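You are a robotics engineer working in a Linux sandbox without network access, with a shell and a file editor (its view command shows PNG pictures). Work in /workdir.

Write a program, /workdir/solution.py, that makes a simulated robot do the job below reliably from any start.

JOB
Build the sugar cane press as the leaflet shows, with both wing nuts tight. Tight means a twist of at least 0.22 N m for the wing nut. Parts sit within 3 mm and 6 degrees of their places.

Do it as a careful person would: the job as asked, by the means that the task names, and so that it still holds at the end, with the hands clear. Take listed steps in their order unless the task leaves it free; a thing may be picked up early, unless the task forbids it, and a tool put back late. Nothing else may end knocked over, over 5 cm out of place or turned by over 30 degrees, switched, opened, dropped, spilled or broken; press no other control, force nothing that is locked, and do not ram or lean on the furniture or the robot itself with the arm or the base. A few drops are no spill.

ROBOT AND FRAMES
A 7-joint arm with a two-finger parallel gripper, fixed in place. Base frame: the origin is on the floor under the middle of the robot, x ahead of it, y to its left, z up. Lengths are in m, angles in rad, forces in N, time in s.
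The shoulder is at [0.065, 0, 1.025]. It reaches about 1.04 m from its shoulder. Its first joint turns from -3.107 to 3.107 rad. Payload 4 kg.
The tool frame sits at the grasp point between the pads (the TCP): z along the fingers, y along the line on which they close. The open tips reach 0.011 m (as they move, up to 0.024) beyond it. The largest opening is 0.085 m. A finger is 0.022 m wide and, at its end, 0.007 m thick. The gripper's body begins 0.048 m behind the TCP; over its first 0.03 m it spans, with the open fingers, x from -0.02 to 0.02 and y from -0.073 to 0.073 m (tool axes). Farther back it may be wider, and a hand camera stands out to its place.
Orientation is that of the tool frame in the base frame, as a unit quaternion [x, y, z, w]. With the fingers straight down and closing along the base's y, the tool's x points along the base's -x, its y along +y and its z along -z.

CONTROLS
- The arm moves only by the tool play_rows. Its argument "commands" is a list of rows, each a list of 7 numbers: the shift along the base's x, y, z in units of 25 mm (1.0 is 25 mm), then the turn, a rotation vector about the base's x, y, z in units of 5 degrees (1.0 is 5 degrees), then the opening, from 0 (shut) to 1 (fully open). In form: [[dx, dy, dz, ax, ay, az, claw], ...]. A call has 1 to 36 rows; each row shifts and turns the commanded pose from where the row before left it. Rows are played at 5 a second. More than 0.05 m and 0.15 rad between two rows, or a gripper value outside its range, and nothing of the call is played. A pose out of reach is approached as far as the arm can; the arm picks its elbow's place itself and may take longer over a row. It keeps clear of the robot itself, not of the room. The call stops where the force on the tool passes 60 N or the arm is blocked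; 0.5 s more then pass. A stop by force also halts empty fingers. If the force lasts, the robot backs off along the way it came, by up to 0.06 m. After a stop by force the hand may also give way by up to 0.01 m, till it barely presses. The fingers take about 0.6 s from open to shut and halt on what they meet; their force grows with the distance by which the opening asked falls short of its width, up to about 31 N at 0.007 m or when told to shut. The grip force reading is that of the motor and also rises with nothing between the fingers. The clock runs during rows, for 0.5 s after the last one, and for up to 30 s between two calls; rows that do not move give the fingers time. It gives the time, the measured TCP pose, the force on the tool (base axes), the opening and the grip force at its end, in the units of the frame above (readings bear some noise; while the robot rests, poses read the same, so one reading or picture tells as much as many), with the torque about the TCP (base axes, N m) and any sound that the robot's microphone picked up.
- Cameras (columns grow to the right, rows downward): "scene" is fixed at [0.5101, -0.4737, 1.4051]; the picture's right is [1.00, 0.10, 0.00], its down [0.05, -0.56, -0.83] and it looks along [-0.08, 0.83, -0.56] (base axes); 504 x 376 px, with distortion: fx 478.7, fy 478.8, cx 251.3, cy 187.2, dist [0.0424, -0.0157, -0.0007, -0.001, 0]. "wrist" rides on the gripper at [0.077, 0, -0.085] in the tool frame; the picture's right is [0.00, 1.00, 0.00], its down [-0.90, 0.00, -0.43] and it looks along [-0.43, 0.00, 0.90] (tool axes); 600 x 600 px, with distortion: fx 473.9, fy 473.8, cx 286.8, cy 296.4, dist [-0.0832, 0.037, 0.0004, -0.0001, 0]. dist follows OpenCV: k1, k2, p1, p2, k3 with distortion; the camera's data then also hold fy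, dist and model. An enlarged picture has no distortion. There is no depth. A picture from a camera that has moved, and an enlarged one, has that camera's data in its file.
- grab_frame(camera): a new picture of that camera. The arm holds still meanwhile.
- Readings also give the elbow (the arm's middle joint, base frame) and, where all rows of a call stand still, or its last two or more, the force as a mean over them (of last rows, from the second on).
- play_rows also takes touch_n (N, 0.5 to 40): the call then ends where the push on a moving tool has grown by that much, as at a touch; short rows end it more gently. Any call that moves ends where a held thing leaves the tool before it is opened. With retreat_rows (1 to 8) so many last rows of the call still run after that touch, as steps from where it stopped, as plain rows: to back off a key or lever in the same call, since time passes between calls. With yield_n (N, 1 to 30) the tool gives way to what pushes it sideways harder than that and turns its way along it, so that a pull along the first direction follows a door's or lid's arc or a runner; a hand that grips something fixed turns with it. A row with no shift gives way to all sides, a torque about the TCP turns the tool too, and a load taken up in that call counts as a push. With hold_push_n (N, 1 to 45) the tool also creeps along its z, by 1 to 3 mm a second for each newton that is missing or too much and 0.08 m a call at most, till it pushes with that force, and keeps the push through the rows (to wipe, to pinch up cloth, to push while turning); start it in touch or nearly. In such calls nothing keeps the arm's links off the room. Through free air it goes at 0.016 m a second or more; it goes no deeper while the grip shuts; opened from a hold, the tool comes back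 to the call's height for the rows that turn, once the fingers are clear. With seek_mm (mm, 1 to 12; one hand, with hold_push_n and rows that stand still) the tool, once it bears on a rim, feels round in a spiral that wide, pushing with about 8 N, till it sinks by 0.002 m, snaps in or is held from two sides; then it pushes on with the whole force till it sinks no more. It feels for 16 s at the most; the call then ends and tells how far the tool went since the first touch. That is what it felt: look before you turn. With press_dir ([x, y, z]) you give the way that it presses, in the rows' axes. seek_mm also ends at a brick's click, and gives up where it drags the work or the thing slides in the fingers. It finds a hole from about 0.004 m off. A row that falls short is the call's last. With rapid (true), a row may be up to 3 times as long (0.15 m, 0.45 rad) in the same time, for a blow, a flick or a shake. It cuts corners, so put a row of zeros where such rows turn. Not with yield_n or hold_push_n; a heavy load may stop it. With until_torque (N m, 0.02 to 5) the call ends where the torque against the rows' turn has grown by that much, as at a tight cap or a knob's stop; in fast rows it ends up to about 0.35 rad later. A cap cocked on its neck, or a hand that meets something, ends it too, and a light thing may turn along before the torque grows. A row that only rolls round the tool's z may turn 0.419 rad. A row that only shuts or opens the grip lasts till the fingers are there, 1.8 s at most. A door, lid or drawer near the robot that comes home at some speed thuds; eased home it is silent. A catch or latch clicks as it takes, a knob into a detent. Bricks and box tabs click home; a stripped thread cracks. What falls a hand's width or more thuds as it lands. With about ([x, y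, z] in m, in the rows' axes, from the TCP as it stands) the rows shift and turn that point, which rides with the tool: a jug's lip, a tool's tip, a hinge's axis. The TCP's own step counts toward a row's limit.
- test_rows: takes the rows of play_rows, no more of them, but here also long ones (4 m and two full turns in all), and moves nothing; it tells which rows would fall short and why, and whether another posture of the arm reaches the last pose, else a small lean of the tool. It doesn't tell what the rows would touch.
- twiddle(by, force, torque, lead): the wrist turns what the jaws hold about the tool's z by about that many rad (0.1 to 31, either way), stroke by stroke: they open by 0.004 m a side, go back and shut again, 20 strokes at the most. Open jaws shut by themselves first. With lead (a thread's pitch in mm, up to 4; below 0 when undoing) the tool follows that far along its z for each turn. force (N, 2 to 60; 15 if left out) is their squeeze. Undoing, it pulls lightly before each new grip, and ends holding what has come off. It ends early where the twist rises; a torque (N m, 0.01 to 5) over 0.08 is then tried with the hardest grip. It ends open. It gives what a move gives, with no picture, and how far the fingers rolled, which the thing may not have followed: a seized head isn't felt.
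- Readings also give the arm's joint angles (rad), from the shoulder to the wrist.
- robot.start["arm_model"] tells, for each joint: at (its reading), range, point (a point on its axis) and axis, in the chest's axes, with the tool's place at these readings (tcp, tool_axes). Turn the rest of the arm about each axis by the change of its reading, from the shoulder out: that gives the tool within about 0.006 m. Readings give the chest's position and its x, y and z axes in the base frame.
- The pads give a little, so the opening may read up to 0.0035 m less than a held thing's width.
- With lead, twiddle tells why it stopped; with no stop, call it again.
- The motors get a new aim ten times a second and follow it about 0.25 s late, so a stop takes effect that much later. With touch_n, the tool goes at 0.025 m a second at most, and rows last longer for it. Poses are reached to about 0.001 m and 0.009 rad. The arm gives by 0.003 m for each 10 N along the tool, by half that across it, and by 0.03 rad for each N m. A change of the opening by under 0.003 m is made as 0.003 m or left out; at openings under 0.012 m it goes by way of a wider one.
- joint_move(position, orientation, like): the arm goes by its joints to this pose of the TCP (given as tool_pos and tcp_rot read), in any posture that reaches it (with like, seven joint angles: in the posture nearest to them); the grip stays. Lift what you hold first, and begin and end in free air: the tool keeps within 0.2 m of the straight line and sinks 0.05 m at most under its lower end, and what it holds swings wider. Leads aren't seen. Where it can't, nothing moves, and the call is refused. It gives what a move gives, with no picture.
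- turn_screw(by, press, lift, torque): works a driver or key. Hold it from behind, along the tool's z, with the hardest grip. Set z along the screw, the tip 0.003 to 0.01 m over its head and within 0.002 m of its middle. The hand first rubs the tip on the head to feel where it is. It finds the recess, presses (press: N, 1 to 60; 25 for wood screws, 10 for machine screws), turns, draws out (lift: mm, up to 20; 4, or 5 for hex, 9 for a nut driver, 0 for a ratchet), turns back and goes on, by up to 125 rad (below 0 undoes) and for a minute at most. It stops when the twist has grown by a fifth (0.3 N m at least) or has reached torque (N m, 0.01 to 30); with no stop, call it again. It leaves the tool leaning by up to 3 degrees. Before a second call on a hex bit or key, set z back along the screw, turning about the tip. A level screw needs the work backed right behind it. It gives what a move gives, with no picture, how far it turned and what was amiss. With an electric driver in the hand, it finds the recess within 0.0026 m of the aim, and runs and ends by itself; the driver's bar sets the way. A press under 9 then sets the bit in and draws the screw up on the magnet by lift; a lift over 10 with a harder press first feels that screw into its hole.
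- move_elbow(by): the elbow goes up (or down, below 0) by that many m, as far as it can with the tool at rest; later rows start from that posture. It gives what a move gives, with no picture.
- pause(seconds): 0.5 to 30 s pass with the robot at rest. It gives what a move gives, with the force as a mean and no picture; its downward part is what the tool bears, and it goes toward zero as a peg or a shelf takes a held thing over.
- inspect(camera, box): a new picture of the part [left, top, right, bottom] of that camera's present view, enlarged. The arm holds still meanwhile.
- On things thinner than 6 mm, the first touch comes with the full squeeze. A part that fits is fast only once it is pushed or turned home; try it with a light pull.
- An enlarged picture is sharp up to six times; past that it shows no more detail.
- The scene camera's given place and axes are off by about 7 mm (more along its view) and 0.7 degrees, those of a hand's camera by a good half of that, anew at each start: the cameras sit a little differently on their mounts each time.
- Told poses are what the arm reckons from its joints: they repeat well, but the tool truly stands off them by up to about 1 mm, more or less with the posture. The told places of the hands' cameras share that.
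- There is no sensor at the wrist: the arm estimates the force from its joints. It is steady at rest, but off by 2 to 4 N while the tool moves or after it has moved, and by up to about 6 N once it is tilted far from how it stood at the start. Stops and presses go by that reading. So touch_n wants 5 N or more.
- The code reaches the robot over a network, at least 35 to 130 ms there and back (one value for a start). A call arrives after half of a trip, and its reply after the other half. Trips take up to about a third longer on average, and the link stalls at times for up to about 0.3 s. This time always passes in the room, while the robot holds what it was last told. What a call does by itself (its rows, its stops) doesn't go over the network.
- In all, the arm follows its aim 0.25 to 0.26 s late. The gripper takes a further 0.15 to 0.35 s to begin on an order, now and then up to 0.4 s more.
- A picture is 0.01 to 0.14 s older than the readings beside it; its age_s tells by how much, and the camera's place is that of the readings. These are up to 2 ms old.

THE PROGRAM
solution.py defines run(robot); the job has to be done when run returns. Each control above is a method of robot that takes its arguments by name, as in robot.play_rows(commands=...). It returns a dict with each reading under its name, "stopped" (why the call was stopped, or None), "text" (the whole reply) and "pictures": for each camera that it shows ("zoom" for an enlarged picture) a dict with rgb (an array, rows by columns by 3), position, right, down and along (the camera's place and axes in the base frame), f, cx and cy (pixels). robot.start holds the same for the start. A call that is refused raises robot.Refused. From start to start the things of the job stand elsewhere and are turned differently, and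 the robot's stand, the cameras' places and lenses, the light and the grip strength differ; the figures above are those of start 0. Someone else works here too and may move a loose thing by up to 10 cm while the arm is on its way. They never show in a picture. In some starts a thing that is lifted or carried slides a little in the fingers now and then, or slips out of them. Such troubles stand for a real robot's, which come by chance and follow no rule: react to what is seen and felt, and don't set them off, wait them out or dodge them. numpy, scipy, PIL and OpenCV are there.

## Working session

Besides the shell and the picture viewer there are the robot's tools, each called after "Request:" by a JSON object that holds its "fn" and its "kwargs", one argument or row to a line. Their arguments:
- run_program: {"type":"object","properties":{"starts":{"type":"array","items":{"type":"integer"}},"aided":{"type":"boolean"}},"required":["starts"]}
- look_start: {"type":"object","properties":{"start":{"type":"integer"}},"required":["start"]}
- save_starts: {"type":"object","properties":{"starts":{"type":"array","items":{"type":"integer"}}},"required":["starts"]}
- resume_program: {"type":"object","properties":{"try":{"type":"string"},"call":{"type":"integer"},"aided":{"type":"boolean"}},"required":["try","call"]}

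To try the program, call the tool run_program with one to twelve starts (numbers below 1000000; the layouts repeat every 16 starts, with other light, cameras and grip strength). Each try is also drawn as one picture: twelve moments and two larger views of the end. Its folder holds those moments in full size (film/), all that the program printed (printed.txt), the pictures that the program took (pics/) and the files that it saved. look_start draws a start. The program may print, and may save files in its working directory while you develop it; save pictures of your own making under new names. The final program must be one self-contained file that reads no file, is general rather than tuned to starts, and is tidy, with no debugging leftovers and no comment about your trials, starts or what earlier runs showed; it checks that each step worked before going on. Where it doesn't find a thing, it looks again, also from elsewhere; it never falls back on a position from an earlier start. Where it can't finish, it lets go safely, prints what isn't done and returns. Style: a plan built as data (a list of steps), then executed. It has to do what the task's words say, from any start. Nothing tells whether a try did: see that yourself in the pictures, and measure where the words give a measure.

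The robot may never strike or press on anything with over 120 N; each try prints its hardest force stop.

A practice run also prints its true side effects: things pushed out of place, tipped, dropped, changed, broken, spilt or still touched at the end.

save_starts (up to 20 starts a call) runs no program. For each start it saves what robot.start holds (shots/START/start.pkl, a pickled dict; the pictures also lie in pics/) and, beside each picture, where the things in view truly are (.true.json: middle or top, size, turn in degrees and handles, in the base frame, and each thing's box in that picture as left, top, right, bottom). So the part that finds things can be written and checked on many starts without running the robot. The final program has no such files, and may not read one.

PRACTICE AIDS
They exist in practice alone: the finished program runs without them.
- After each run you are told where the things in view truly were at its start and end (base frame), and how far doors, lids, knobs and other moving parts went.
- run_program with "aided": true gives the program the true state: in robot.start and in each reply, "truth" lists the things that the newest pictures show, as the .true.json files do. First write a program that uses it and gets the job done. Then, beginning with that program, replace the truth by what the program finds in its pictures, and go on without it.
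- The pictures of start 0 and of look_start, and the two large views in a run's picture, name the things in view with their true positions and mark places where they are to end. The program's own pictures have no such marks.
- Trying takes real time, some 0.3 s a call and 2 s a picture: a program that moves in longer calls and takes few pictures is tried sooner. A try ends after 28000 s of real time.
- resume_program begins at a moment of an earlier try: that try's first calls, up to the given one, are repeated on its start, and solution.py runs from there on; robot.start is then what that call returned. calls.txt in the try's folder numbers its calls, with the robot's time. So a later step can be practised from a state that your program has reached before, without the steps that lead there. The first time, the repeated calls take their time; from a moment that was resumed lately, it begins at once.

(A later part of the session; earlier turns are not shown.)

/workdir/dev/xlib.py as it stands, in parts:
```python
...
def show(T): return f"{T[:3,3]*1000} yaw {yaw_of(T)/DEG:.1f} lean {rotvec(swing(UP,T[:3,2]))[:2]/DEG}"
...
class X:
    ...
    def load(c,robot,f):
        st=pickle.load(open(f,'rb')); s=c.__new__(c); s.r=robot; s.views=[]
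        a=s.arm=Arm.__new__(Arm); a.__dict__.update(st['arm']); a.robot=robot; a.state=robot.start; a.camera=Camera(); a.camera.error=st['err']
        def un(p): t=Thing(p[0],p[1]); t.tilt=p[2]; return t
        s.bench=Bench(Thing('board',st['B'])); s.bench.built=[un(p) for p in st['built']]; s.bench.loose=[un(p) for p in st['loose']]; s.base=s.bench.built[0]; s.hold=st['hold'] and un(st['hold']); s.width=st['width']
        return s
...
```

```bash
cd /workdir && cat src/50_bench.py dev/xlib.py
```

```text
# ---------------------------------------------------------------- the bench, and ways across it
BOARD_THICKNESS = 0.012
SLACK = {"board": 1 * MM, "holders": 2 * MM, "leaflet": 8 * MM, "base": 0.5 * MM}


class Bench:
    """What stands where on the table."""

    def __init__(self, board):
        self.board = board
        self.fixed = [board, Thing("holders", board.T)]
        self.loose, self.built = [], []

    @property
    def top(self):
        return self.board.T[2, 3]

    @property
    def things(self):
        return self.fixed + self.built + self.loose

    def around(self, thing):
        """The things that could hide some of this one."""
        return [t for t in self.things if t is not thing and t is not self.board
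                and norm(t.middle - thing.middle) < t.shape.radius + thing.shape.radius + 0.1]

    def room(self, points, need=0.0, skip=(), enough=0.03):
        """How far the points keep from everything, beyond what they need."""
        need = np.broadcast_to(need, len(points))
        least = min(enough, (points[:, 2] - need).min() - (self.top - BOARD_THICKNESS) - SLACK["board"])
        for thing in self.things:
            if thing not in skip:
                slack = SLACK.get(thing.kind, 2.5 * MM if thing in self.loose else 0.5 * MM)
                own = apply(inv(thing.T), points)
                outside = np.maximum(thing.shape.low - own, own - thing.shape.high).max(1)
                near = outside - need - slack < least
                if near.any():
                    least = min(least, (thing.shape.distance(own[near]) - need[near]).min() - slack)
        return least

    def hand_room(self, T, gap, skip=(), enough=0.03):
        points, need = hand_points(round(gap / MM))
        return self.room(apply(T, points), need, skip, enough)


def lean_and_heading(T):
    lean = swing(-UP, T[:3, 2])
    return rotvec(lean), yaw_of(lean.T @ T[:3, :3] @ DOWN)


def tool_pose(at, heading, lean=(0, 0, 0)):
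    return pose(at, rot(lean) @ rz(heading) @ DOWN)


def crossing(arm, start, goal):
    """Poses from the start to the goal, turning whichever way keeps the last joint inside its range."""
    (lean0, heading0), (lean1, heading1) = lean_and_heading(start), lean_and_heading(goal)
    shift, ways = goal[:3, 3] - start[:3, 3], []
    for turn in wrap(heading1 - heading0) + np.array([0, -2, 2]) * np.pi:
        n = int(max(norm(shift) / 0.036, np.hypot(turn, norm(lean1 - lean0)) / 0.125)) + 1
        way = [arm.within_reach(tool_pose(start[:3, 3] + s * shift, heading0 + s * turn, lean0 + s * (lean1 - lean0)))
               for s in np.linspace(0, 1, n + 1)]
        end = arm.q[6] + wrap(np.diff([arm.joints(T)[6] for T in [arm.T, *way]])).sum()
        ways.append((abs(end), way))
    return min(ways, key=lambda w: w[0])[1]


def column(arm, T, height):
    """Poses from this one straight up to that height, as far as the reach allows."""
    n = int(np.ceil((height - T[2, 3]) / 0.036))
    return [arm.within_reach(shifted(T, UP * (height - T[2, 3]) * i / n)) for i in range(1, n + 1)]


def route(arm, bench, goal, load=np.zeros((0, 3))):
    """The lowest way up, across and down to the goal that keeps the hand and its load clear."""
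    start, best = arm.T, (-np.inf, None)
    points, need = hand_points(round(max(arm.gap, arm.asked_gap) / MM))
    points, need = np.r_[points[::2], load], np.r_[need[::2], np.zeros(len(load))]
    for height in max(start[2, 3], goal[2, 3]) + np.arange(0, 0.33, 0.03):
        up, down = column(arm, start, height), column(arm, goal, height)[::-1]
        way = up + crossing(arm, ([start] + up)[-1], (down + [goal])[0])[1:-1] + down
        spare = 0.0
        for T in way:
            aside = min(norm((T - end)[:2, 3]) + 0.05 * norm(rotvec(T @ inv(end))) for end in (start, goal))
            wanted = min(0.025, 0.5 * aside - 0.004)
            spare = min(spare, bench.room(apply(T, points), need, enough=wanted) - wanted)
        if spare > best[0]:
            best = spare, way + [goal]
        if spare >= 0:
            break
    return best[1]


# ---------------------------------------------------------------- grips
# For each kind: the height of the grip on its axis, the width there, how far the tips pass that height (mm),
# and the hand's headings on it (degrees; none for a round place).
GRIPS = {
    "bush": [(15.6, 30, 3, None)],
    "roller": [(119, 9.6, 9, (0, 90, 180, 270)), (52, 41, 10, None)],
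    "plate": [(6, 68, 4, (0, 180))],
    "nut": [(15.5, 38, 7, (90, 270))],
    "gear": [(6, 48.1, 3.5, np.arange(16) * 22.5 + 11.25)],
    "bar": [(25, 16, 4, (0, 180))],
}
PLAY = 5 * MM


class Grip:
    """A way to hold a part: the tool's pose in the part's frame, and the width between the pads."""

    def __init__(self, height, width, depth, heading, pitch, aside=0.0):
        R = rz(heading) @ ry(pitch) @ DOWN
        self.width, self.pitch = width, pitch
        self.T = pose(UP * height + R @ [aside, 0, depth - fingertip(width)], R)


def way_out(T):
    """The direction nearest to straight up in which the open fingers slide off a part."""
    return unit(UP - T[2, 1] * T[:3, 1])


def fits(arm, bench, T, width, part, play=PLAY):
    """Whether the hand can come to this pose, shut on the part there and leave again."""
    poses = [shifted(T, way_out(T) * d) for d in (0, 0.012, 0.03)]
    return (arm.reaches(T) and arm.reaches(poses[-1])
            and all(bench.hand_room(P, width + 2 * play, enough=0) >= 0 for P in poses)
            and bench.hand_room(T, width, skip=[part], enough=0) >= 0)


import pickle, time, os
np.set_printoptions(precision=2,suppress=True,linewidth=170)
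KINDS={'red press base':'base','brass bush':'bush','fluted roller':'roller','iron gear':'gear','red top plate':'plate','turning bar':'bar','wing nut':'nut'}
def from_truth(t):
    k=KINDS[t['name']]; R=rz(t['yaw']*DEG); sh=SHAPES[k]
    th=Thing(k,pose(np.array(t['centre'])-R@sh.middle,R)); th.tilt=t['tilt']
    if k=='base': th.T[2,3]=0.758
    return th
def show(T): return f"{T[:3,3]*1000} yaw {yaw_of(T)/DEG:.1f} lean {rotvec(swing(UP,T[:3,2]))[:2]/DEG}"
def draw(view,things,others=()):
    im=view.rgb.copy()
    for th in things:
        p,t=view.edges_of(th,[o for o in list(things)+list(others) if o is not th])
        for u in view.project(apply(th.T,p)): cv2.circle(im,tuple(np.round(u*16).astype(int)),14,(0,255,255) if th.kind in('base','plate','bar') else (255,0,255),-1,cv2.LINE_AA,4)
    return im
NSAVE=[0]
def snap(view,things,tag,others=()):
    NSAVE[0]+=1; cv2.imwrite(f'v{NSAVE[0]:03d}_{tag}.jpg',draw(view,things,others)[...,::-1])
def nearest(seat,T,folds):
    d=yaw_of(inv(seat)@T)
    return seat@pose(R=rz(d-wrap(d,2*np.pi/folds) if folds else d))
class X:
    def __init__(s,robot):
        s.r=robot; s.arm=Arm(robot); s.views=[]
        ths=[from_truth(t) for t in robot.start['truth'] if t['name'] in KINDS]
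        pl=[t for t in ths if t.kind=='plate'][0]
        B=pl.T@pose([-0.27,-0.115,0]); B[2,3]=0.752
        s.bench=Bench(Thing('board',B)); s.base=[t for t in ths if t.kind=='base'][0]
        s.bench.built=[s.base]; s.bench.loose=[t for t in ths if t is not s.base]; s.hold=None
    def save(s,name):
        a=s.arm; d=dict(s.__dict__); d.pop('r'); d.pop('arm'); d.pop('views')
        pack=lambda t:(t.kind,t.T,getattr(t,'tilt',0))
        st=dict(arm={k:v for k,v in a.__dict__.items() if k not in('robot','state','camera')},err=a.camera.error,B=s.bench.board.T,built=[pack(t) for t in s.bench.built],loose=[pack(t) for t in s.bench.loose],hold=s.hold and pack(s.hold),width=getattr(s,'width',0))
        pickle.dump(st,open(name+'.pkl','wb')); print('SAVED',name,'t',a.state['time_s'])
    @classmethod
    def load(c,robot,f):
        st=pickle.load(open(f,'rb')); s=c.__new__(c); s.r=robot; s.views=[]
        a=s.arm=Arm.__new__(Arm); a.__dict__.update(st['arm']); a.robot=robot; a.state=robot.start; a.camera=Camera(); a.camera.error=st['err']
        def un(p): t=Thing(p[0],p[1]); t.tilt=p[2]; return t
        s.bench=Bench(Thing('board',st['B'])); s.bench.built=[un(p) for p in st['built']]; s.bench.loose=[un(p) for p in st['loose']]; s.base=s.bench.built[0]; s.hold=st['hold'] and un(st['hold']); s.width=st['width']
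        return s
    def say(s,tag):
        st=s.arm.state; print(f"  [{st['time_s']:.1f}] {tag}: z {st['tool_pos'][2]*1000:.1f} F {np.array(st['ft_force'])} M {np.array(st['ft_torque'])} gap {st['finger_gap']*1000:.1f} gf {st['grip_force']} q3 {s.arm.q[2]:.2f} q7 {s.arm.q[6]:.2f} stop={(st['stopped'] or '')[:60]}", {k:v for k,v in st.items() if k in('sound','sounds')} or '')
    def go(s,T):
        load=apply(s.hold.T,s.hold.shape.points[::3]) if s.hold else np.zeros((0,3))
        if s.arm.follow(*route(s.arm,s.bench,T,load)): s.say('travel')
    def look(s,th,r=None,tag=''):
        v=s.arm.look(th.middle,r or th.shape.radius*1.25+0.004); s.views.append((tag,th.kind,th.T.copy(),v.rgb,v.f,v.centre,v.told,s.arm.T,s.arm.gap,s.arm.camera.error)); return v
    def dump(s): pickle.dump(s.views,open('views.pkl','wb'))
    def calibrate(s):
        a=s.arm; c=s.base.middle; az=np.arctan2(c[1],c[0]-0.06); V=[]
        T=a.T; T[2,3]=1.1; a.follow(T)
        for h,p,sd in ((50,45,0.06),(110,15,-0.06),(180,-10,0.06),(250,15,0.06),(310,45,-0.06)):
            R=rz(az+h*DEG)@ry(-(p-25.4)*DEG)@DOWN
            T=a.within_reach(pose(c-0.32*R@a.mount[:3,2]-R@a.mount[:3,3]+sd*R[:,1],R))
            print(h,a.reaches(T),a.joints(T))
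            if not V: a.jump(T)
            else: s.go(T)
            V.append(s.look(s.base,0.15,'cal'))
        calibrate(a.camera,s.base,V); print([show(inv(s.base.T)@fit(Thing('base',s.base.T),[v],(3,1.5)).T) for v in V]); print('cal',show(s.base.T),a.camera.error[:3,3]*1000,rotvec(a.camera.error)/DEG)
        for v in V: snap(v,[s.base],'cal')
    def plan(s,part,seat,pitches=(0,)):
        h,w,d,hs=GRIPS[part.kind][0]; out=[]; f=part.shape.folds
        for hd in (hs if hs is not None else range(0,360,15)):
          for p in pitches:
            g=Grip(h*MM,w*MM,d*MM,hd*DEG,p*DEG); T=part.T@g.T
            if not fits(s.arm,s.bench,T,g.width,part): continue
            for k in range(1 if part.kind=="plate" else f or 24):
                S=seat@pose(R=rz(k*2*np.pi/(f or 24)))
                out.append((abs(s.arm.joints(T)[6])*0.5+abs(abs(s.arm.joints(S@g.T)[6])-1.2)+abs(p)*0.1,g,S))
        for c,g,S in sorted(out,key=lambda o:o[0]):
            if fits(s.arm,s.bench,S@g.T,g.width,part,3*MM): return g,S
        print('NO PLAN',len(out))
    def pick(s,part,g,squeeze=0):
        a=s.arm; a.asked_gap=min(OPEN,g.width+2*PLAY); V=[]; T0=part.T.copy()
        for up,reach in ((0.10,(6,3,1.5)),(0.035,(2,1))):
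            T=part.T@g.T; H=a.within_reach(shifted(T,way_out(T)*up))
            s.go(H) if up>0.05 else a.follow(H)
            V.append(s.look(part,tag='pick')); fit(part,V,reach,s.bench.around(part))
            print(' look',part.kind,f'{part.score:.2f}',show(inv(T0)@part.T))
        snap(V[-1],[part],'pick')
        T=part.T@g.T; a.follow(T,step=0.005,touch_n=10); s.say('down'); print('  err',show(inv(T)@a.T))
        a.grip(squeeze); s.say('grip'); s.width=g.width
        s.hold=Thing(part.kind,inv(a.T)@part.T); s.bench.loose.remove(part)
        a.follow(shifted(a.T,way_out(T)*0.03),step=0.015); s.say('lift'); s.inhand('lifted')
    def inhand(s,tag='hand',reach=(3,1.5,0.8)):
        a=s.arm; th=Thing(s.hold.kind,a.T@s.hold.T); v=s.look(th,tag=tag); fit(th,[v],reach)
        new=inv(a.T)@th.T; print(' inhand',f'{th.score:.2f}','shift in tool',(apply(new,th.shape.middle)-s.hold.middle)*1000,'turn',rotvec(new@inv(s.hold.T))/DEG); s.hold.T=new; snap(v,[th],tag); return th
    def rebase(s,tag='base'):
        a=s.arm; held=[Thing(s.hold.kind,a.T@s.hold.T)] if s.hold else []
        v=s.look(s.base,0.1,tag); T0=s.base.T.copy(); fit(s.base,[v],(3,1.5,0.8),held+s.bench.around(s.base),LEVEL); print(' base',f'{s.base.score:.2f}',show(inv(T0)@s.base.T)); snap(v,[s.base],tag,held+s.bench.around(s.base))
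        for t in s.bench.built[1:]: t.T=s.base.T@inv(T0)@t.T
    def aim(s,S,entry,seat_of,target=None,side=0):
        a=s.arm; T=shifted(S,UP*(entry+0.055))@inv(s.hold.T); T=shifted(T,T[:3,1]*side); s.go(T)
        held=s.inhand(); s.rebase()
        if target:
            T0=target.T.copy(); at=apply(target.T,[0,0,0.112]); v=a.look(at,0.025); s.views.append(('aim',target.kind,target.T.copy(),v.rgb,v.f,v.centre,v.told,a.T,a.gap,a.camera.error))
            fit(target,[v],(2,1,0.5),[held]+s.bench.around(target),RESTING); print(' target',f'{target.score:.2f}',show(inv(T0)@target.T)); snap(v,[target],'aim',[held]+s.bench.around(target))
        return nearest(seat_of(),held.T,held.shape.folds)
    def insert(s,S,entry,off=(0,0,0),touch=8,over=0.002):
        a=s.arm; T=shifted(S@inv(s.hold.T),np.array(off)*MM)
        a.follow(shifted(T,UP*(entry+0.010))); a.follow(shifted(T,UP*(entry+0.002)),step=0.004); print('  above',(a.T[:3,3]-T[:3,3])*1000); s.say('above')
        a.follow(shifted(T,-UP*over),step=0.002,touch_n=touch); s.say('lowered'); print('  left',(a.T[:3,3]-T[:3,3])*1000)
        return a.T[2,3]-T[2,3]
    def release(s,S,play=0.003,look=True):
        a=s.arm; a.grip(s.width+2*play); s.say('open'); th=Thing(s.hold.kind,S); s.hold=None
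        a.follow(shifted(a.T,way_out(a.T)*0.05),step=0.02); s.say('away'); s.bench.built.append(th)
        if look:
            v=s.look(th,tag='check'); fit(th,[v],(3,1.5,0.8),s.bench.around(th)); print(' CHECK',th.kind,f'{th.score:.2f}',show(inv(S)@th.T)); snap(v,[th],'check',s.bench.around(th))
        return th
    def seat(s,at,z,yaw=0): return s.base.T@pose([at[0]*MM,at[1]*MM,z*MM],rz(yaw*DEG))
    def next(s,kind): return min((t for t in s.bench.loose if t.kind==kind),key=lambda t:t.tilt+norm(t.middle[:2]))
```

```bash
cd /workdir && cat dev/x1.py dev/x2.py dev/tools.py dev/build.py dev/env.py dev/board0.py dev/mont.py; ls runs runs/016_start6 runs/017_start6; cat runs/017_start6/calls.txt | tail -60
```

```text
def run(robot):
    x=X(robot); x.calibrate(); x.save('cal')
    try:
        for kind,z,entry,offs in (('bush',17,0.0116,((0,0,0),(1.5,0,0),(0,2,0))),('roller',18.6,0.018,((0,0,0),(1.5,0,0),(0,2.5,0)))):
            for at,yaw,off in zip(AXLES,(0,11.25,11.25),offs):
                p=x.next(kind); print('==',kind,at,off); g,S=x.plan(p,x.seat(at,z,yaw)); x.pick(p,g)
                S=x.aim(S,entry,lambda:x.seat(at,z,yaw))
                left=x.insert(S,entry,off,touch=15,over=0.003)
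                if left>0.005: x.insert(S,entry)
                x.release(S)
        x.save('rollers')
        p=x.next('plate'); print('== plate'); g,S=x.plan(p,x.seat((0,0),99)) ; x.pick(p,g)
        S=x.aim(S,0.0476,lambda:x.seat((0,0),99)); x.insert(S,0.0476,touch=15,over=0.003); x.release(S); x.save('plate')
    finally: x.dump()
def seek(x,S,entry,mm=3,push=10):
    a=x.arm; T=S@inv(x.hold.T)
    a.call('play_rows',commands=[[0,0,0,0,0,0,0]]*2,hold_push_n=push,seek_mm=mm); x.say('seek'); print(a.state['text'][:400]); print('  left',(a.T[:3,3]-T[:3,3])*1000)
def run(robot):
    x=X.load(robot,'/workdir/runs/016_start6/bushes.pkl'); a=x.arm; rollers=[t for t in x.bench.built if t.kind=='roller']
    x.bench.built.pop(); b=Thing('bush',pose([0.614,0.247,0.752])); b.tilt=0; x.bench.loose.append(b)
    try:
        for r,at,off in ((rollers[2],RIGHT,(0,1.5,0)),):
            p=x.next('bush'); print('== top bush',at,off); g,S=x.plan(p,x.seat(at,99.9)); x.pick(p,g)
            S=x.aim(S,0.0467,lambda:x.seat(at,99.9),r); print('  roller in base',show(inv(x.base.T)@r.T))
            left=x.insert(S,0.0467,off,touch=15,over=0.003)
            if left>0.005: x.insert(S,0.0467,touch=15)
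            x.release(S)
        x.save('bushes')
        for r,at,offs in zip(rollers[:2],AXLES,(((0.7,0,0),(0,0,0)),((0,1.2,0),))):
            p=x.next('gear'); print('== gear',at); seat=lambda:r.T@pose([0,0,0.1009]); g,S=x.plan(p,seat()); x.pick(p,g)
            S=x.aim(S,0.0271,seat,r); print('  roller in base',show(inv(x.base.T)@r.T))
            for off in offs:
                print(off); left=x.insert(S,0.0271,off,touch=10,over=0.003)
                if left<0.02: break
            else: seek(x,S,0.0271); a.follow(S@inv(x.hold.T),step=0.002,touch_n=12); x.say('rest')
            x.release(S)
        x.save('gears')
    finally: x.dump()
import pickle, json, sys, time, glob
def draw(view,things,scale=1,others=()):
    im=cv2.resize(view.rgb,None,fx=scale,fy=scale,interpolation=cv2.INTER_CUBIC).copy()
    for th in things:
        p,t=view.edges_of(th,[o for o in list(things)+list(others) if o is not th])
        for u in view.project(apply(th.T,p)): cv2.circle(im,tuple(np.round(((u+0.5)*scale-0.5)*16).astype(int)),14,(0,255,255) if th.kind in('base','plate','bar') else (255,0,255),-1,cv2.LINE_AA,4)
    return im
def sheet(ims,name='pics/m.png',cols=3):
    ims=list(ims); h=max(i.shape[0] for i in ims); w=max(i.shape[1] for i in ims)
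    ims=[np.pad(i,((0,h-i.shape[0]),(0,w-i.shape[1]),(0,0))) for i in ims]
    while len(ims)%cols: ims.append(ims[0]*0)
    cv2.imwrite(name,np.vstack([np.hstack(ims[i:i+cols]) for i in range(0,len(ims),cols)])[...,::-1])
np.set_printoptions(precision=4,suppress=True,linewidth=160)
def load_views(f):
    out=[]
    for tag,kind,T,rgb,fl,c,told,tool,gap,err in pickle.load(open(f,'rb')):
        cam=Camera(); cam.error=err
        v=View(dict(rgb=rgb,f=fl,cx=c[0],cy=c[1],position=told[:3,3],right=told[:3,0],down=told[:3,1],along=told[:3,2]),cam,Thing('hand',tool,hand_shape(round(gap/MM))))
        v.tag,v.kind,v.guess,v.tool=tag,kind,T,tool; out.append(v)
    return out
def show(T): return f"{np.round(T[:3,3]*1000,2)} yaw {yaw_of(T)/DEG:.1f} lean {np.round(rotvec(swing(UP,T[:3,2]))[:2]/DEG,2)}"
def edge_report(thing,views,reach=0.8):
    # mean outward offset (mm) for each circle of a lathe
    out={}
    for v in views:
        T=v.fitted; th=Thing(thing.kind,T,thing.shape); tr=Trace(v,th,reach*MM,())
        if not len(tr.points): continue
        gap,w,push=tr.match(2.5); p=tr.points; rad=unit(p*[1,1,0])@T[:3,:3].T
        for i in range(len(p)):
            key=(round(np.hypot(*p[i,:2])*1000,1),round(p[i,2]*1000,1))
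            out.setdefault(key,[]).append((push[i]@rad[i]*MM,push[i]@T[:3,2]*MM,gap[i],w[i]))
    for k,a in sorted(out.items()):
        a=np.array(a)
        if len(a)<15*len(views)/3: continue
        J=a[:,:2]; w=a[:,3]; H=(J.T*w)@J; x=np.linalg.solve(H+1e-3*np.trace(H)*np.eye(2),J.T@(w*a[:,2]))
        print(k,len(a),f'w {w.mean():.2f} dr {x[0]:+.2f} dz {x[1]:+.2f}')
import sys,glob
# usage: build.py [extra files...]  -> solution.py ; 'upto=NN' limits the sources
args=sys.argv[1:]; upto=99
if args and args[0].startswith('upto='): upto=int(args.pop(0)[5:])
src=[f for f in sorted(glob.glob('/workdir/src/*.py')) if int(f.split('/')[-1][:2])<=upto]
txt=''.join(open(f).read() for f in src).rstrip()+'\n'
for f in args: txt+='\n\n'+open(f).read()
open('/workdir/solution.py','w').write(txt); compile(txt,'solution.py','exec'); print(len(txt.splitlines()),'lines')
import glob as _g
for _f in sorted(_g.glob('/workdir/src/*.py'))+['/workdir/dev/tools.py']: exec(compile(open(_f).read(),_f,'exec'))
for f in ['src/00_head.py','src/10_geometry.py','src/30_vision.py','dev/shapes0.py','dev/tools.py']: exec(compile(open(f).read(),f,'exec'))
out=[]
def boardT(i):
    t=json.load(open(f'shots/{i}/pics/000_scene.true.json'))['things']
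    p=[x for x in t if 'plate' in x['name']][0]
    R=rz(p['yaw']*DEG); return pose(np.r_[p['centre'][:2],0.752]-R@[0.27,0.08,0],R)
if __name__=='__main__':
  for i in range(16):
    p=pickle.load(open(f'shots/{i}/start.pkl','rb'))['pictures']['scene']
    K=np.array([[p['f'],0,p['cx']],[0,p['fy'],p['cy']],[0,0,1]])
    v=View(dict(p,rgb=cv2.undistort(p['rgb'],K,p['dist'])),Camera())
    u,w=np.meshgrid(np.arange(-0.65,0.65,0.003),np.arange(0.55,-0.3,-0.003))
    X=apply(boardT(i),np.stack([u,w,0*u],-1)); im=cv2.remap(v.rgb,v.project(X).astype('f4'),None,cv2.INTER_LINEAR)
    for k in range(-6,7): im[:,int((k/10+0.65)/0.003)]//=2
    for k in range(-2,6): im[int((0.55-k/10)/0.003)]//=2
    out.append(im); print(i,apply(inv(boardT(i)),[0,0,0.752]))
  sheet(out,cols=4)
import sys, numpy as np
from PIL import Image, ImageDraw
def mont(files,out,cols=3,size=None):
    ims=[Image.open(f).convert('RGB') for f in files]
    w=size or max(i.size[0] for i in ims); h=size or max(i.size[1] for i in ims)
    rows=(len(ims)+cols-1)//cols
    M=Image.new('RGB',(w*cols,h*rows))
    for k,(i,f) in enumerate(zip(ims,files)):
        if size: i.thumbnail((size,size))
        ImageDraw.Draw(i).text((3,3),f.split('/')[-1],fill=(255,255,0))
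        M.paste(i,(w*(k%cols),h*(k//cols)))
    M.save(out)
if __name__=='__main__':
    mont(sys.argv[4:],sys.argv[1],int(sys.argv[2]),int(sys.argv[3]) or None)
runs:
002_start0
003_start0
004_start0
005_start0
006_start0
007_start0
009_start0
010_start6
011_start6
012_start6
013_start6
014_start6
015_start6
016_start6
017_start6

runs/016_start6:
bushes.pkl
calls.txt
film
film.png
pics
printed.txt
solution.py
v001_pick.jpg
v002_lifted.jpg
v003_hand.jpg
v004_base.jpg
v005_aim.jpg
v006_check.jpg
v007_pick.jpg
v008_lifted.jpg
v009_hand.jpg
v010_base.jpg
v011_aim.jpg
v012_check.jpg
v013_pick.jpg
v014_lifted.jpg
v015_hand.jpg
v016_base.jpg
v017_aim.jpg
v018_check.jpg
views.pkl

runs/017_start6:
bushes.pkl
calls.txt
film
film.png
gears.pkl
pics
printed.txt
solution.py
v001_pick.jpg
v002_lifted.jpg
v003_hand.jpg
v004_base.jpg
v005_aim.jpg
v006_check.jpg
v007_pick.jpg
v008_lifted.jpg
v009_hand.jpg
v010_base.jpg
v011_aim.jpg
v012_check.jpg
v013_pick.jpg
v014_lifted.jpg
v015_hand.jpg
v016_base.jpg
v017_aim.jpg
v018_check.jpg
views.pkl
184 261.5 s play_rows
185 262.8 s play_rows
186 264.4 s play_rows
187 264.5 s inspect
188 266.7 s play_rows
189 266.8 s inspect
190 268.1 s play_rows
191 268.2 s inspect
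192 269.5 s play_rows
193 270.9 s play_rows
194 272.1 s play_rows
195 272.2 s inspect
196 276.0 s play_rows
197 276.1 s inspect
198 276.2 s inspect
199 276.3 s inspect
200 277.5 s play_rows
201 278.5 s play_rows
202 284.3 s play_rows
203 285.6 s play_rows
204 286.8 s play_rows
205 286.9 s inspect
206 291.2 s play_rows
207 291.3 s inspect
208 292.3 s play_rows
209 292.4 s inspect
210 294.6 s play_rows
211 296.3 s play_rows
212 297.3 s play_rows
213 297.4 s inspect
214 300.4 s play_rows
215 300.5 s inspect
216 300.6 s inspect
217 300.7 s inspect
218 301.7 s play_rows
219 302.7 s play_rows
220 306.5 s play_rows
221 308.4 s play_rows
222 309.5 s play_rows
223 309.6 s inspect
224 313.0 s play_rows
225 313.0 s inspect
226 314.2 s play_rows
227 314.3 s inspect
228 316.3 s play_rows
229 318.0 s play_rows
230 319.0 s play_rows
231 319.0 s inspect
232 320.7 s play_rows
233 320.8 s inspect
234 320.9 s inspect
235 321.0 s inspect
236 324.6 s play_rows
237 326.5 s play_rows
238 328.1 s play_rows
239 345.3 s play_rows
240 346.7 s play_rows
241 348.1 s play_rows
242 349.3 s play_rows
243 349.4 s inspect
```

View /workdir/runs/004_start0/leaflet.png

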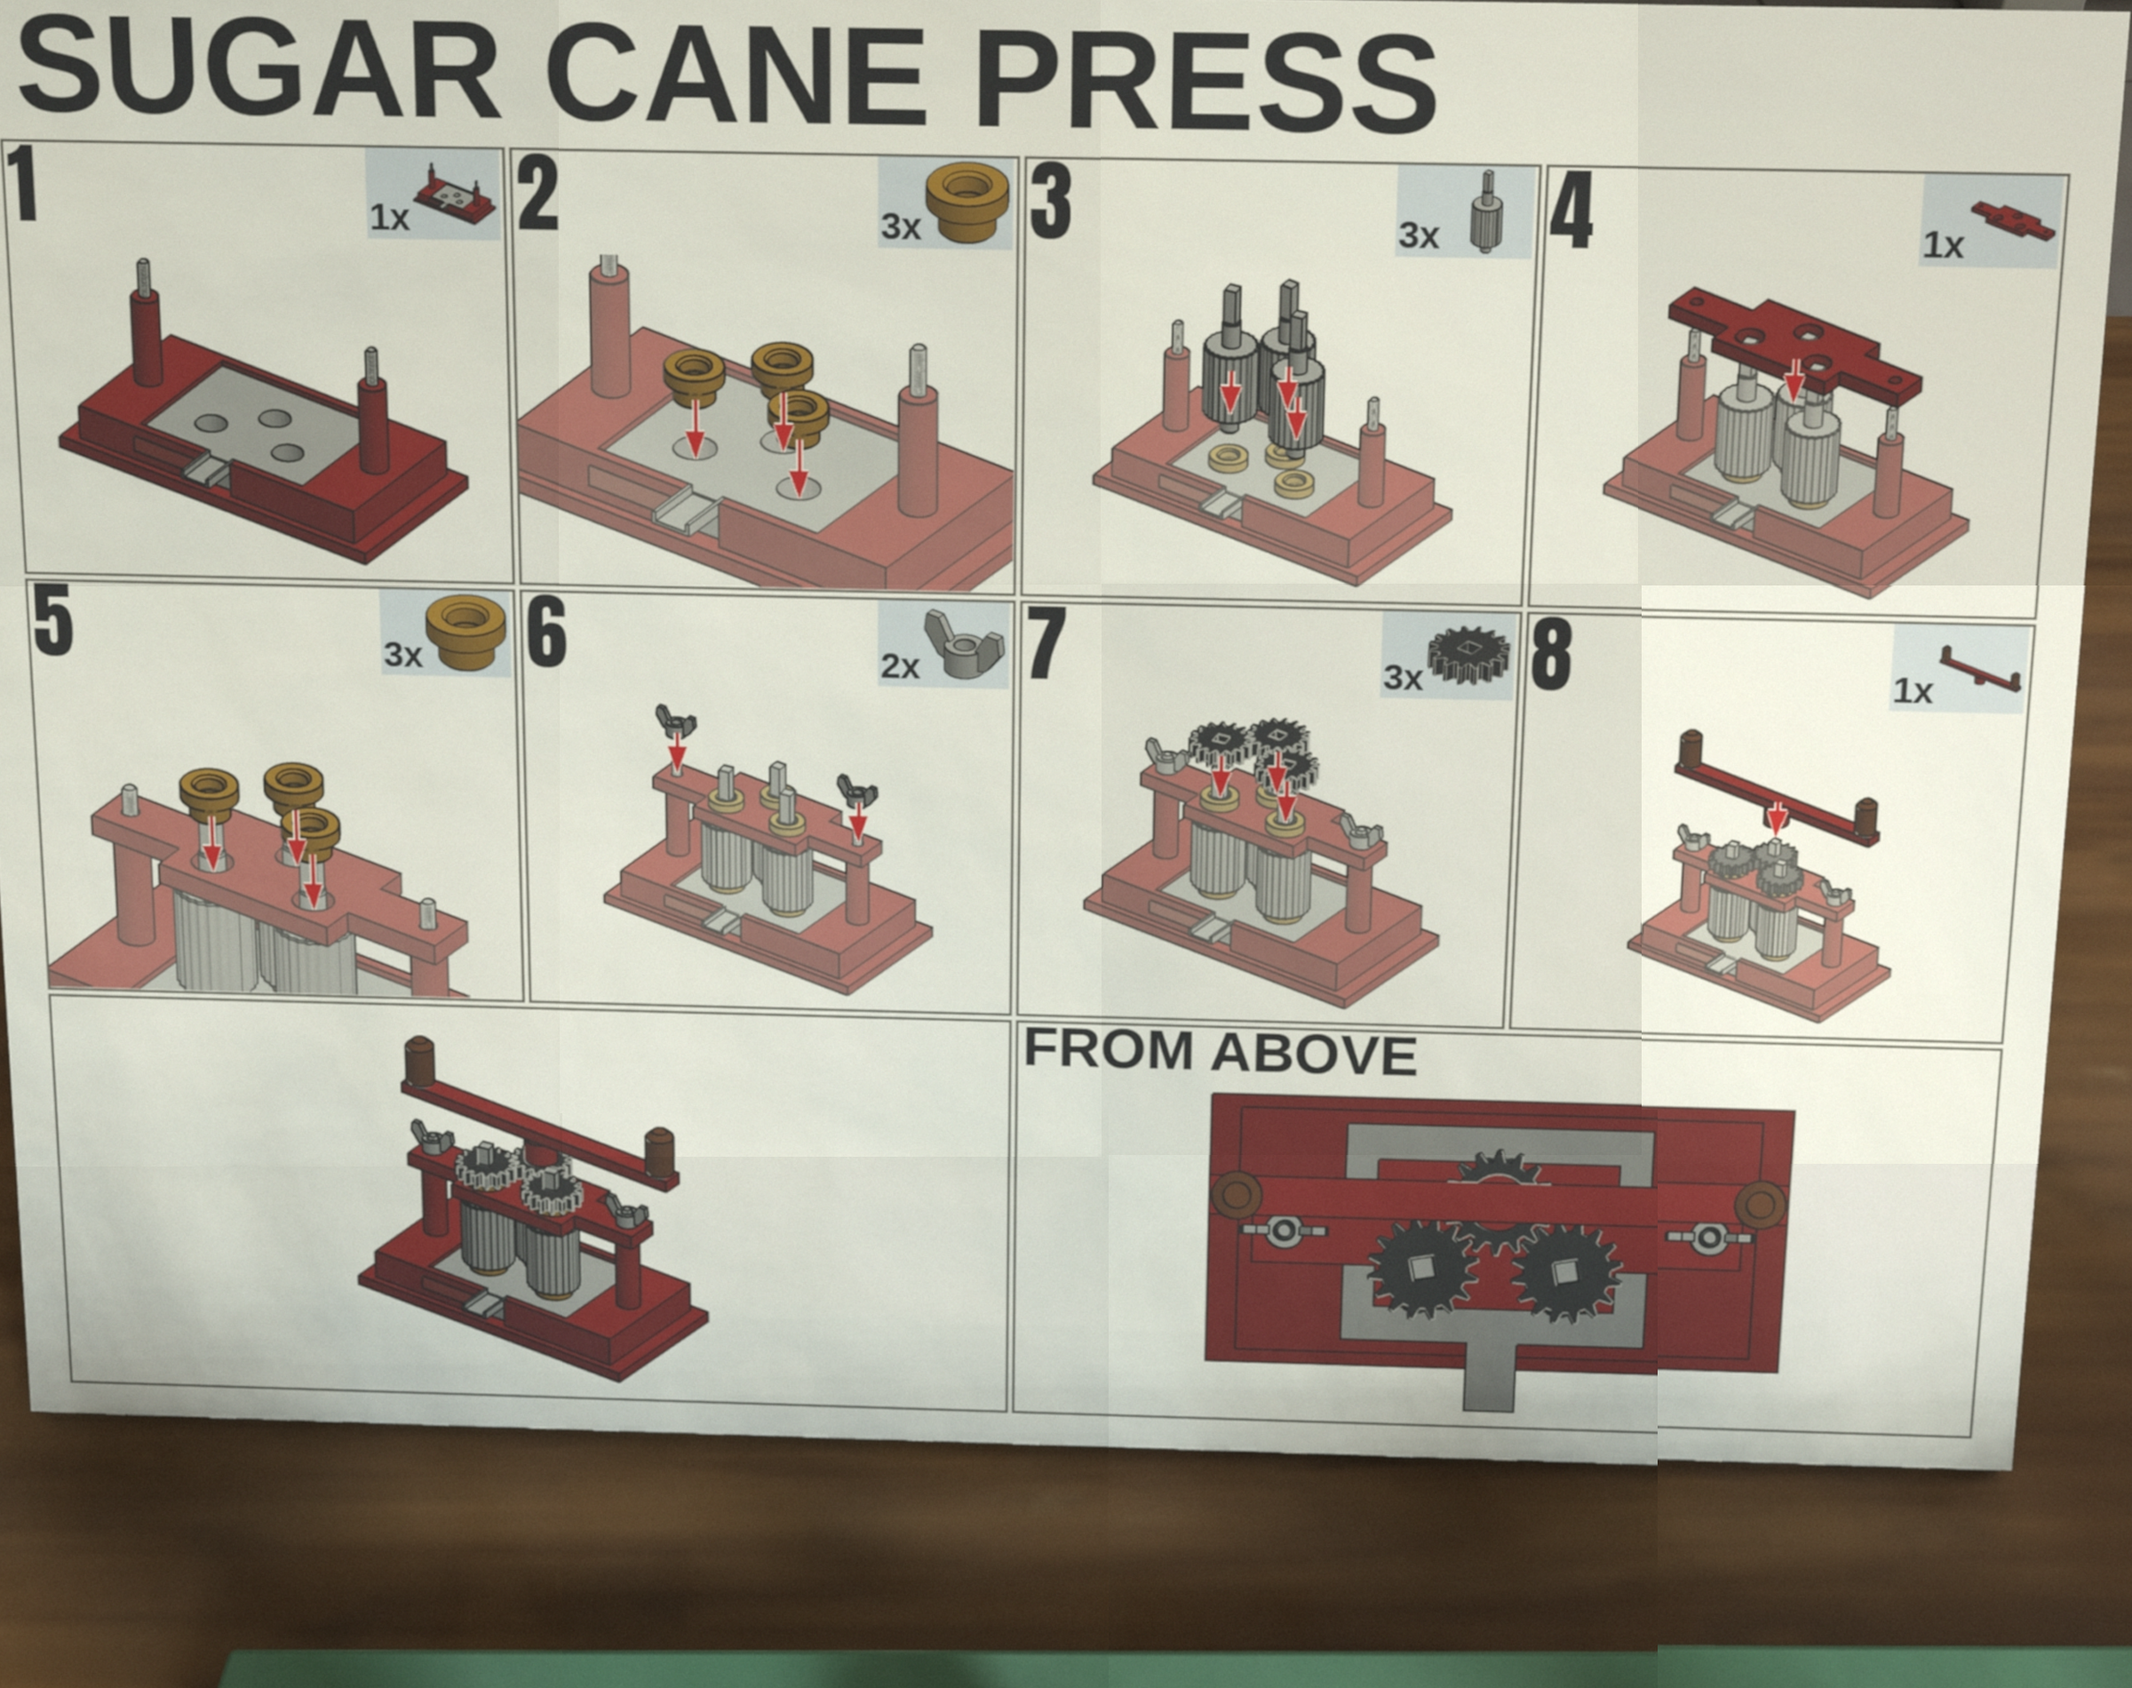

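View /workdir/start0/pics/000_scene.png

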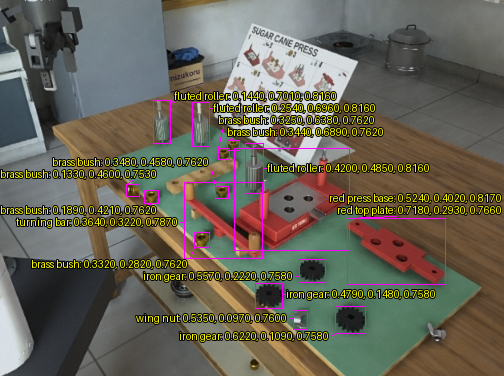

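```bash
cd /workdir && tail -45 runs/017_start6/printed.txt | cut -c1-260; python3 - <<'E'
exec(open('dev/env.py').read())
st=pickle.load(open('runs/017_start6/gears.pkl','rb'))
for k in ('built','loose'):
    for p in st[k]: print(k,p[0],show(p[1]),p[2])
t=json.load(open('shots/6/pics/000_scene.true.json'))
print(t.keys())
for x in t['things']: print(x)
E
```

```text
(0.7, 0, 0)
  above [ 0.19 -0.21 28.53]
  [302.7] above: z 928.7 F [ 0.7  0.8 -0.5] M [-0.09  0.14  0.08] gap 48.0 gf 34.1 q3 0.08 q7 -1.23 stop= 
  [306.5] lowered: z 901.0 F [-0.8  0.8  4.6] M [ 0.08  0.19 -0.03] gap 48.0 gf 33.9 q3 0.05 q7 -1.25 stop= 
  left [-0.41  0.29  0.83]
  [308.4] open: z 901.0 F [ 1.   0.7 -1.2] M [ 0.1   0.09 -0.04] gap 54.4 gf 0.0 q3 0.05 q7 -1.25 stop= 
  [309.5] away: z 947.1 F [ 2.7  0.8 -2. ] M [-0.09  0.45  0.01] gap 54.4 gf 0.1 q3 0.06 q7 -1.25 stop= 
 CHECK gear 0.72 [-0.58  0.45  0.75] yaw -0.1 lean [ 0.38 -0.14]
== gear (-31.11, -15.55)
 look gear 0.79 [-0.04 -0.92  1.13] yaw 0.4 lean [-0.07 -0.06]
 look gear 0.77 [-0.12 -1.01  0.93] yaw 0.4 lean [-0.23 -0.03]
  [316.3] down: z 778.0 F [ 1.8  1.3 -0.9] M [-0.04  0.33  0.18] gap 58.4 gf 0.1 q3 -0.12 q7 0.70 stop= 
  err [ 0.23 -0.46 -0.82] yaw 0.3 lean [0.21 0.11]
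  [318.0] grip: z 778.3 F [ 2.7  1.9 -0.3] M [-0.17  0.45  0.06] gap 48.0 gf 33.9 q3 -0.12 q7 0.69 stop= 
  [319.0] lift: z 807.5 F [ 2.4  1.4 -3.5] M [-0.16  0.42  0.11] gap 48.0 gf 34.0 q3 -0.13 q7 0.70 stop= 
 inhand 0.80 shift in tool [ 0.4  -0.78 -0.8 ] turn [0.17 0.07 0.06]
  [320.7] travel: z 974.3 F [0.9 0.5 0. ] M [-0.01  0.13 -0.04] gap 3.2 gf 2.3 q3 -0.14 q7 0.73 stop=stopped in row 5: the held thing left the tool; the commande 
 inhand 0.06 shift in tool [ 3.7   0.88 -1.47] turn [ 4.88 11.68  3.44]
 base 0.00 [0. 0. 0.] yaw 0.0 lean [0. 0.]
 target 0.00 [-0.  0.  0.] yaw 0.0 lean [0. 0.]
  roller in base [-31.28 -14.47  18.6 ] yaw 101.8 lean [ 0.14 -0.17]
(0, 1.2, 0)
  above [-0.73  0.07 29.16]
  [326.5] above: z 928.9 F [1.1 1.2 0.1] M [-0.11  0.1   0.1 ] gap 0.0 gf 25.8 q3 -0.32 q7 0.14 stop= 
  [328.1] lowered: z 928.6 F [0.7 1.1 0.7] M [-0.11  0.12  0.03] gap 0.0 gf 25.9 q3 -0.32 q7 0.14 stop=stopped in row 5: the force on the tool changed by as much a 
  left [ 0.87  0.27 28.86]
  [345.3] seek: z 928.0 F [ 2.3 -0.5  8.5] M [-0.13  0.42  0.  ] gap 0.0 gf 26.1 q3 -0.30 q7 0.13 stop= 
time_s: 345.3
tool_pos: [0.4802, 0.0013, 0.928]
tcp_rot: [0.969, 0.22, -0.086, 0.065]
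ft_force: [2.3, -0.5, 8.5]
mean force: [2.08, 1.65, 7.64]
ft_torque: [-0.13, 0.42, 0.0]
finger_gap: 0.0
grip_force: 26.1
joint angles: [-0.091, 0.517, -0.3, 1.623, 0.302, 1.21, 0.129]
elbow: [0.265, -0.024, 1.3921]
joints allow a turn about the tool's z of: [4.538, -3.665]
the tool went since the first touch: [0.
  left [ 1.27  2.37 28.26]
  [346.7] rest: z 928.0 F [3.  1.4 4. ] M [-0.11  0.32  0.06] gap 0.0 gf 26.2 q3 -0.30 q7 0.14 stop=stopped in row 4: the force on the tool changed by as much a 
  [348.1] open: z 928.0 F [2.3 1.7 0.7] M [-0.19  0.15  0.07] gap 54.4 gf 0.1 q3 -0.30 q7 0.15 stop= 
  [349.3] away: z 977.4 F [2.4 1.6 0.9] M [-0.21  0.37  0.04] gap 54.4 gf 0.0 q3 -0.31 q7 0.18 stop= 
 CHECK gear 0.07 [2.3  0.16 1.46] yaw 5.2 lean [-0.15 -4.45]
SAVED gears t 349.3
built base [495.36 -34.32 756.79] yaw -89.6 lean [-0. -0.] 0
built bush [511.2  -35.17 772.92] yaw 105.3 lean [-1.39  0.71] 0
built bush [480.51  -2.71 772.4 ] yaw 101.7 lean [ 0.36 -0.66] 0
built bush [479.76 -64.   772.12] yaw -62.7 lean [-0.58  0.11] 0
built roller [511.2  -31.87 775.39] yaw 91.6 lean [ 0.29 -0.03] 0
built roller [480.66  -3.15 775.39] yaw 12.2 lean [-0.16 -0.14] 0
built roller [480.63 -64.54 775.39] yaw -167.1 lean [-0.07 -0.07] 0
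built plate [493.76 -34.98 856.29] yaw -89.6 lean [-0.19 -0.05] 0
built bush [510.5  -33.29 856.79] yaw -119.4 lean [-0.35  1.37] 0
built bush [480.59  -3.49 858.2 ] yaw 45.2 lean [-0.75  0.97] 0
built bush [478.64 -66.   854.91] yaw 30.8 lean [-1.18  1.27] 0
built gear [511.74 -32.82 877.03] yaw -178.5 lean [-0.1   0.09] 0
built gear [481.04  -5.07 877.76] yaw -72.6 lean [-4.54 -0.94] 0
loose gear [ 277. -257.  750.] yaw -135.0 lean [0. 0.] 26
loose bar [336. -36. 752.] yaw -89.0 lean [0. 0.] 0
loose nut [597.  -45.  749.2] yaw -144.0 lean [0. 0.] 90
dict_keys(['time_s', 'things'])
{'name': 'red press base', 'centre': [0.486, -0.034, 0.817], 'size': [0.25, 0.144, 0.131], 'yaw': -89.0, 'tilt': 0, 'foot_top_z': [0.752, 0.883], 'box': [214, 137, 288, 231]}
{'name': 'brass bush', 'centre': [0.285, 0.183, 0.762], 'size': [0.03, 0.03, 0.02], 'yaw': -143.0, 'tilt': 0, 'foot_top_z': [0.752, 0.771], 'box': [293, 274, 306, 288]}
{'name': 'brass bush', 'centre': [0.294, 0.237, 0.762], 'size': [0.03, 0.03, 0.02], 'yaw': 82.0, 'tilt': 0, 'foot_top_z': [0.752, 0.771], 'box': [282, 293, 295, 307]}
{'name': 'fluted roller', 'centre': [0.485, 0.255, 0.816], 'size': [0.042, 0.042, 0.128], 'yaw': 171.0, 'tilt': 0, 'foot_top_z': [0.752, 0.88], 'box': [198, 250, 218, 284]}
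{'name': 'iron gear', 'centre': [0.377, -0.225, 0.758], 'size': [0.049, 0.049, 0.012], 'yaw': -142.0, 'tilt': 0, 'foot_top_z': [0.752, 0.764], 'box': [305, 150, 322, 165]}
{'name': 'brass bush', 'centre': [0.398, 0.346, 0.762], 'size': [0.03, 0.03, 0.02], 'yaw': 57.0, 'tilt': 0, 'foot_top_z': [0.752, 0.771], 'box': [220, 319, 234, 334]}
{'name': 'brass bush', 'centre': [0.488, 0.353, 0.762], 'size': [0.03, 0.03, 0.02], 'yaw': -4.0, 'tilt': 0, 'foot_top_z': [0.752, 0.771], 'box': [181, 306, 196, 321]}
{'name': 'fluted roller', 'centre': [0.567, 0.389, 0.816], 'size': [0.042, 0.042, 0.128], 'yaw': -23.0, 'tilt': 0, 'foot_top_z': [0.752, 0.88], 'box': [133, 290, 159, 323]}
{'name': 'iron gear', 'centre': [0.277, -0.257, 0.756], 'size': [0.049, 0.049, 0.012], 'yaw': -135.0, 'tilt': 26, 'foot_top_z': [0.735, 0.776], 'box': [339, 153, 355, 168]}
{'name': 'brass bush', 'centre': [0.542, 0.3, 0.762], 'size': [0.03, 0.03, 0.02], 'yaw': 156.0, 'tilt': 0, 'foot_top_z': [0.752, 0.771], 'box': [173, 277, 186, 291]}
{'name': 'brass bush', 'centre': [0.613, 0.246, 0.762], 'size': [0.03, 0.03, 0.02], 'yaw': -46.0, 'tilt': 0, 'foot_top_z': [0.752, 0.771], 'box': [159, 248, 172, 261]}
{'name': 'fluted roller', 'centre': [0.562, 0.151, 0.816], 'size': [0.042, 0.042, 0.128], 'yaw': 128.0, 'tilt': 0, 'foot_top_z': [0.752, 0.88], 'box': [191, 204, 210, 237]}
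{'name': 'iron gear', 'centre': [0.43, -0.406, 0.758], 'size': [0.049, 0.049, 0.012], 'yaw': -104.0, 'tilt': 0, 'foot_top_z': [0.752, 0.764], 'box': [306, 111, 322, 123]}
{'name': 'red top plate', 'centre': [0.568, -0.303, 0.766], 'size': [0.212, 0.068, 0.012], 'yaw': -89.0, 'tilt': 0, 'foot_top_z': [0.76, 0.772], 'box': [248, 101, 280, 146]}
{'name': 'turning bar', 'centre': [0.336, -0.036, 0.787], 'size': [0.25, 0.026, 0.07], 'yaw': -89.0, 'tilt': 0, 'foot_top_z': [0.752, 0.822], 'box': [290, 162, 326, 242]}
{'name': 'wing nut', 'centre': [0.597, -0.045, 0.76], 'size': [0.038, 0.017, 0.022], 'yaw': -144.0, 'tilt': 90, 'foot_top_z': [0.752, 0.769], 'box': [216, 171, 229, 180]}
```

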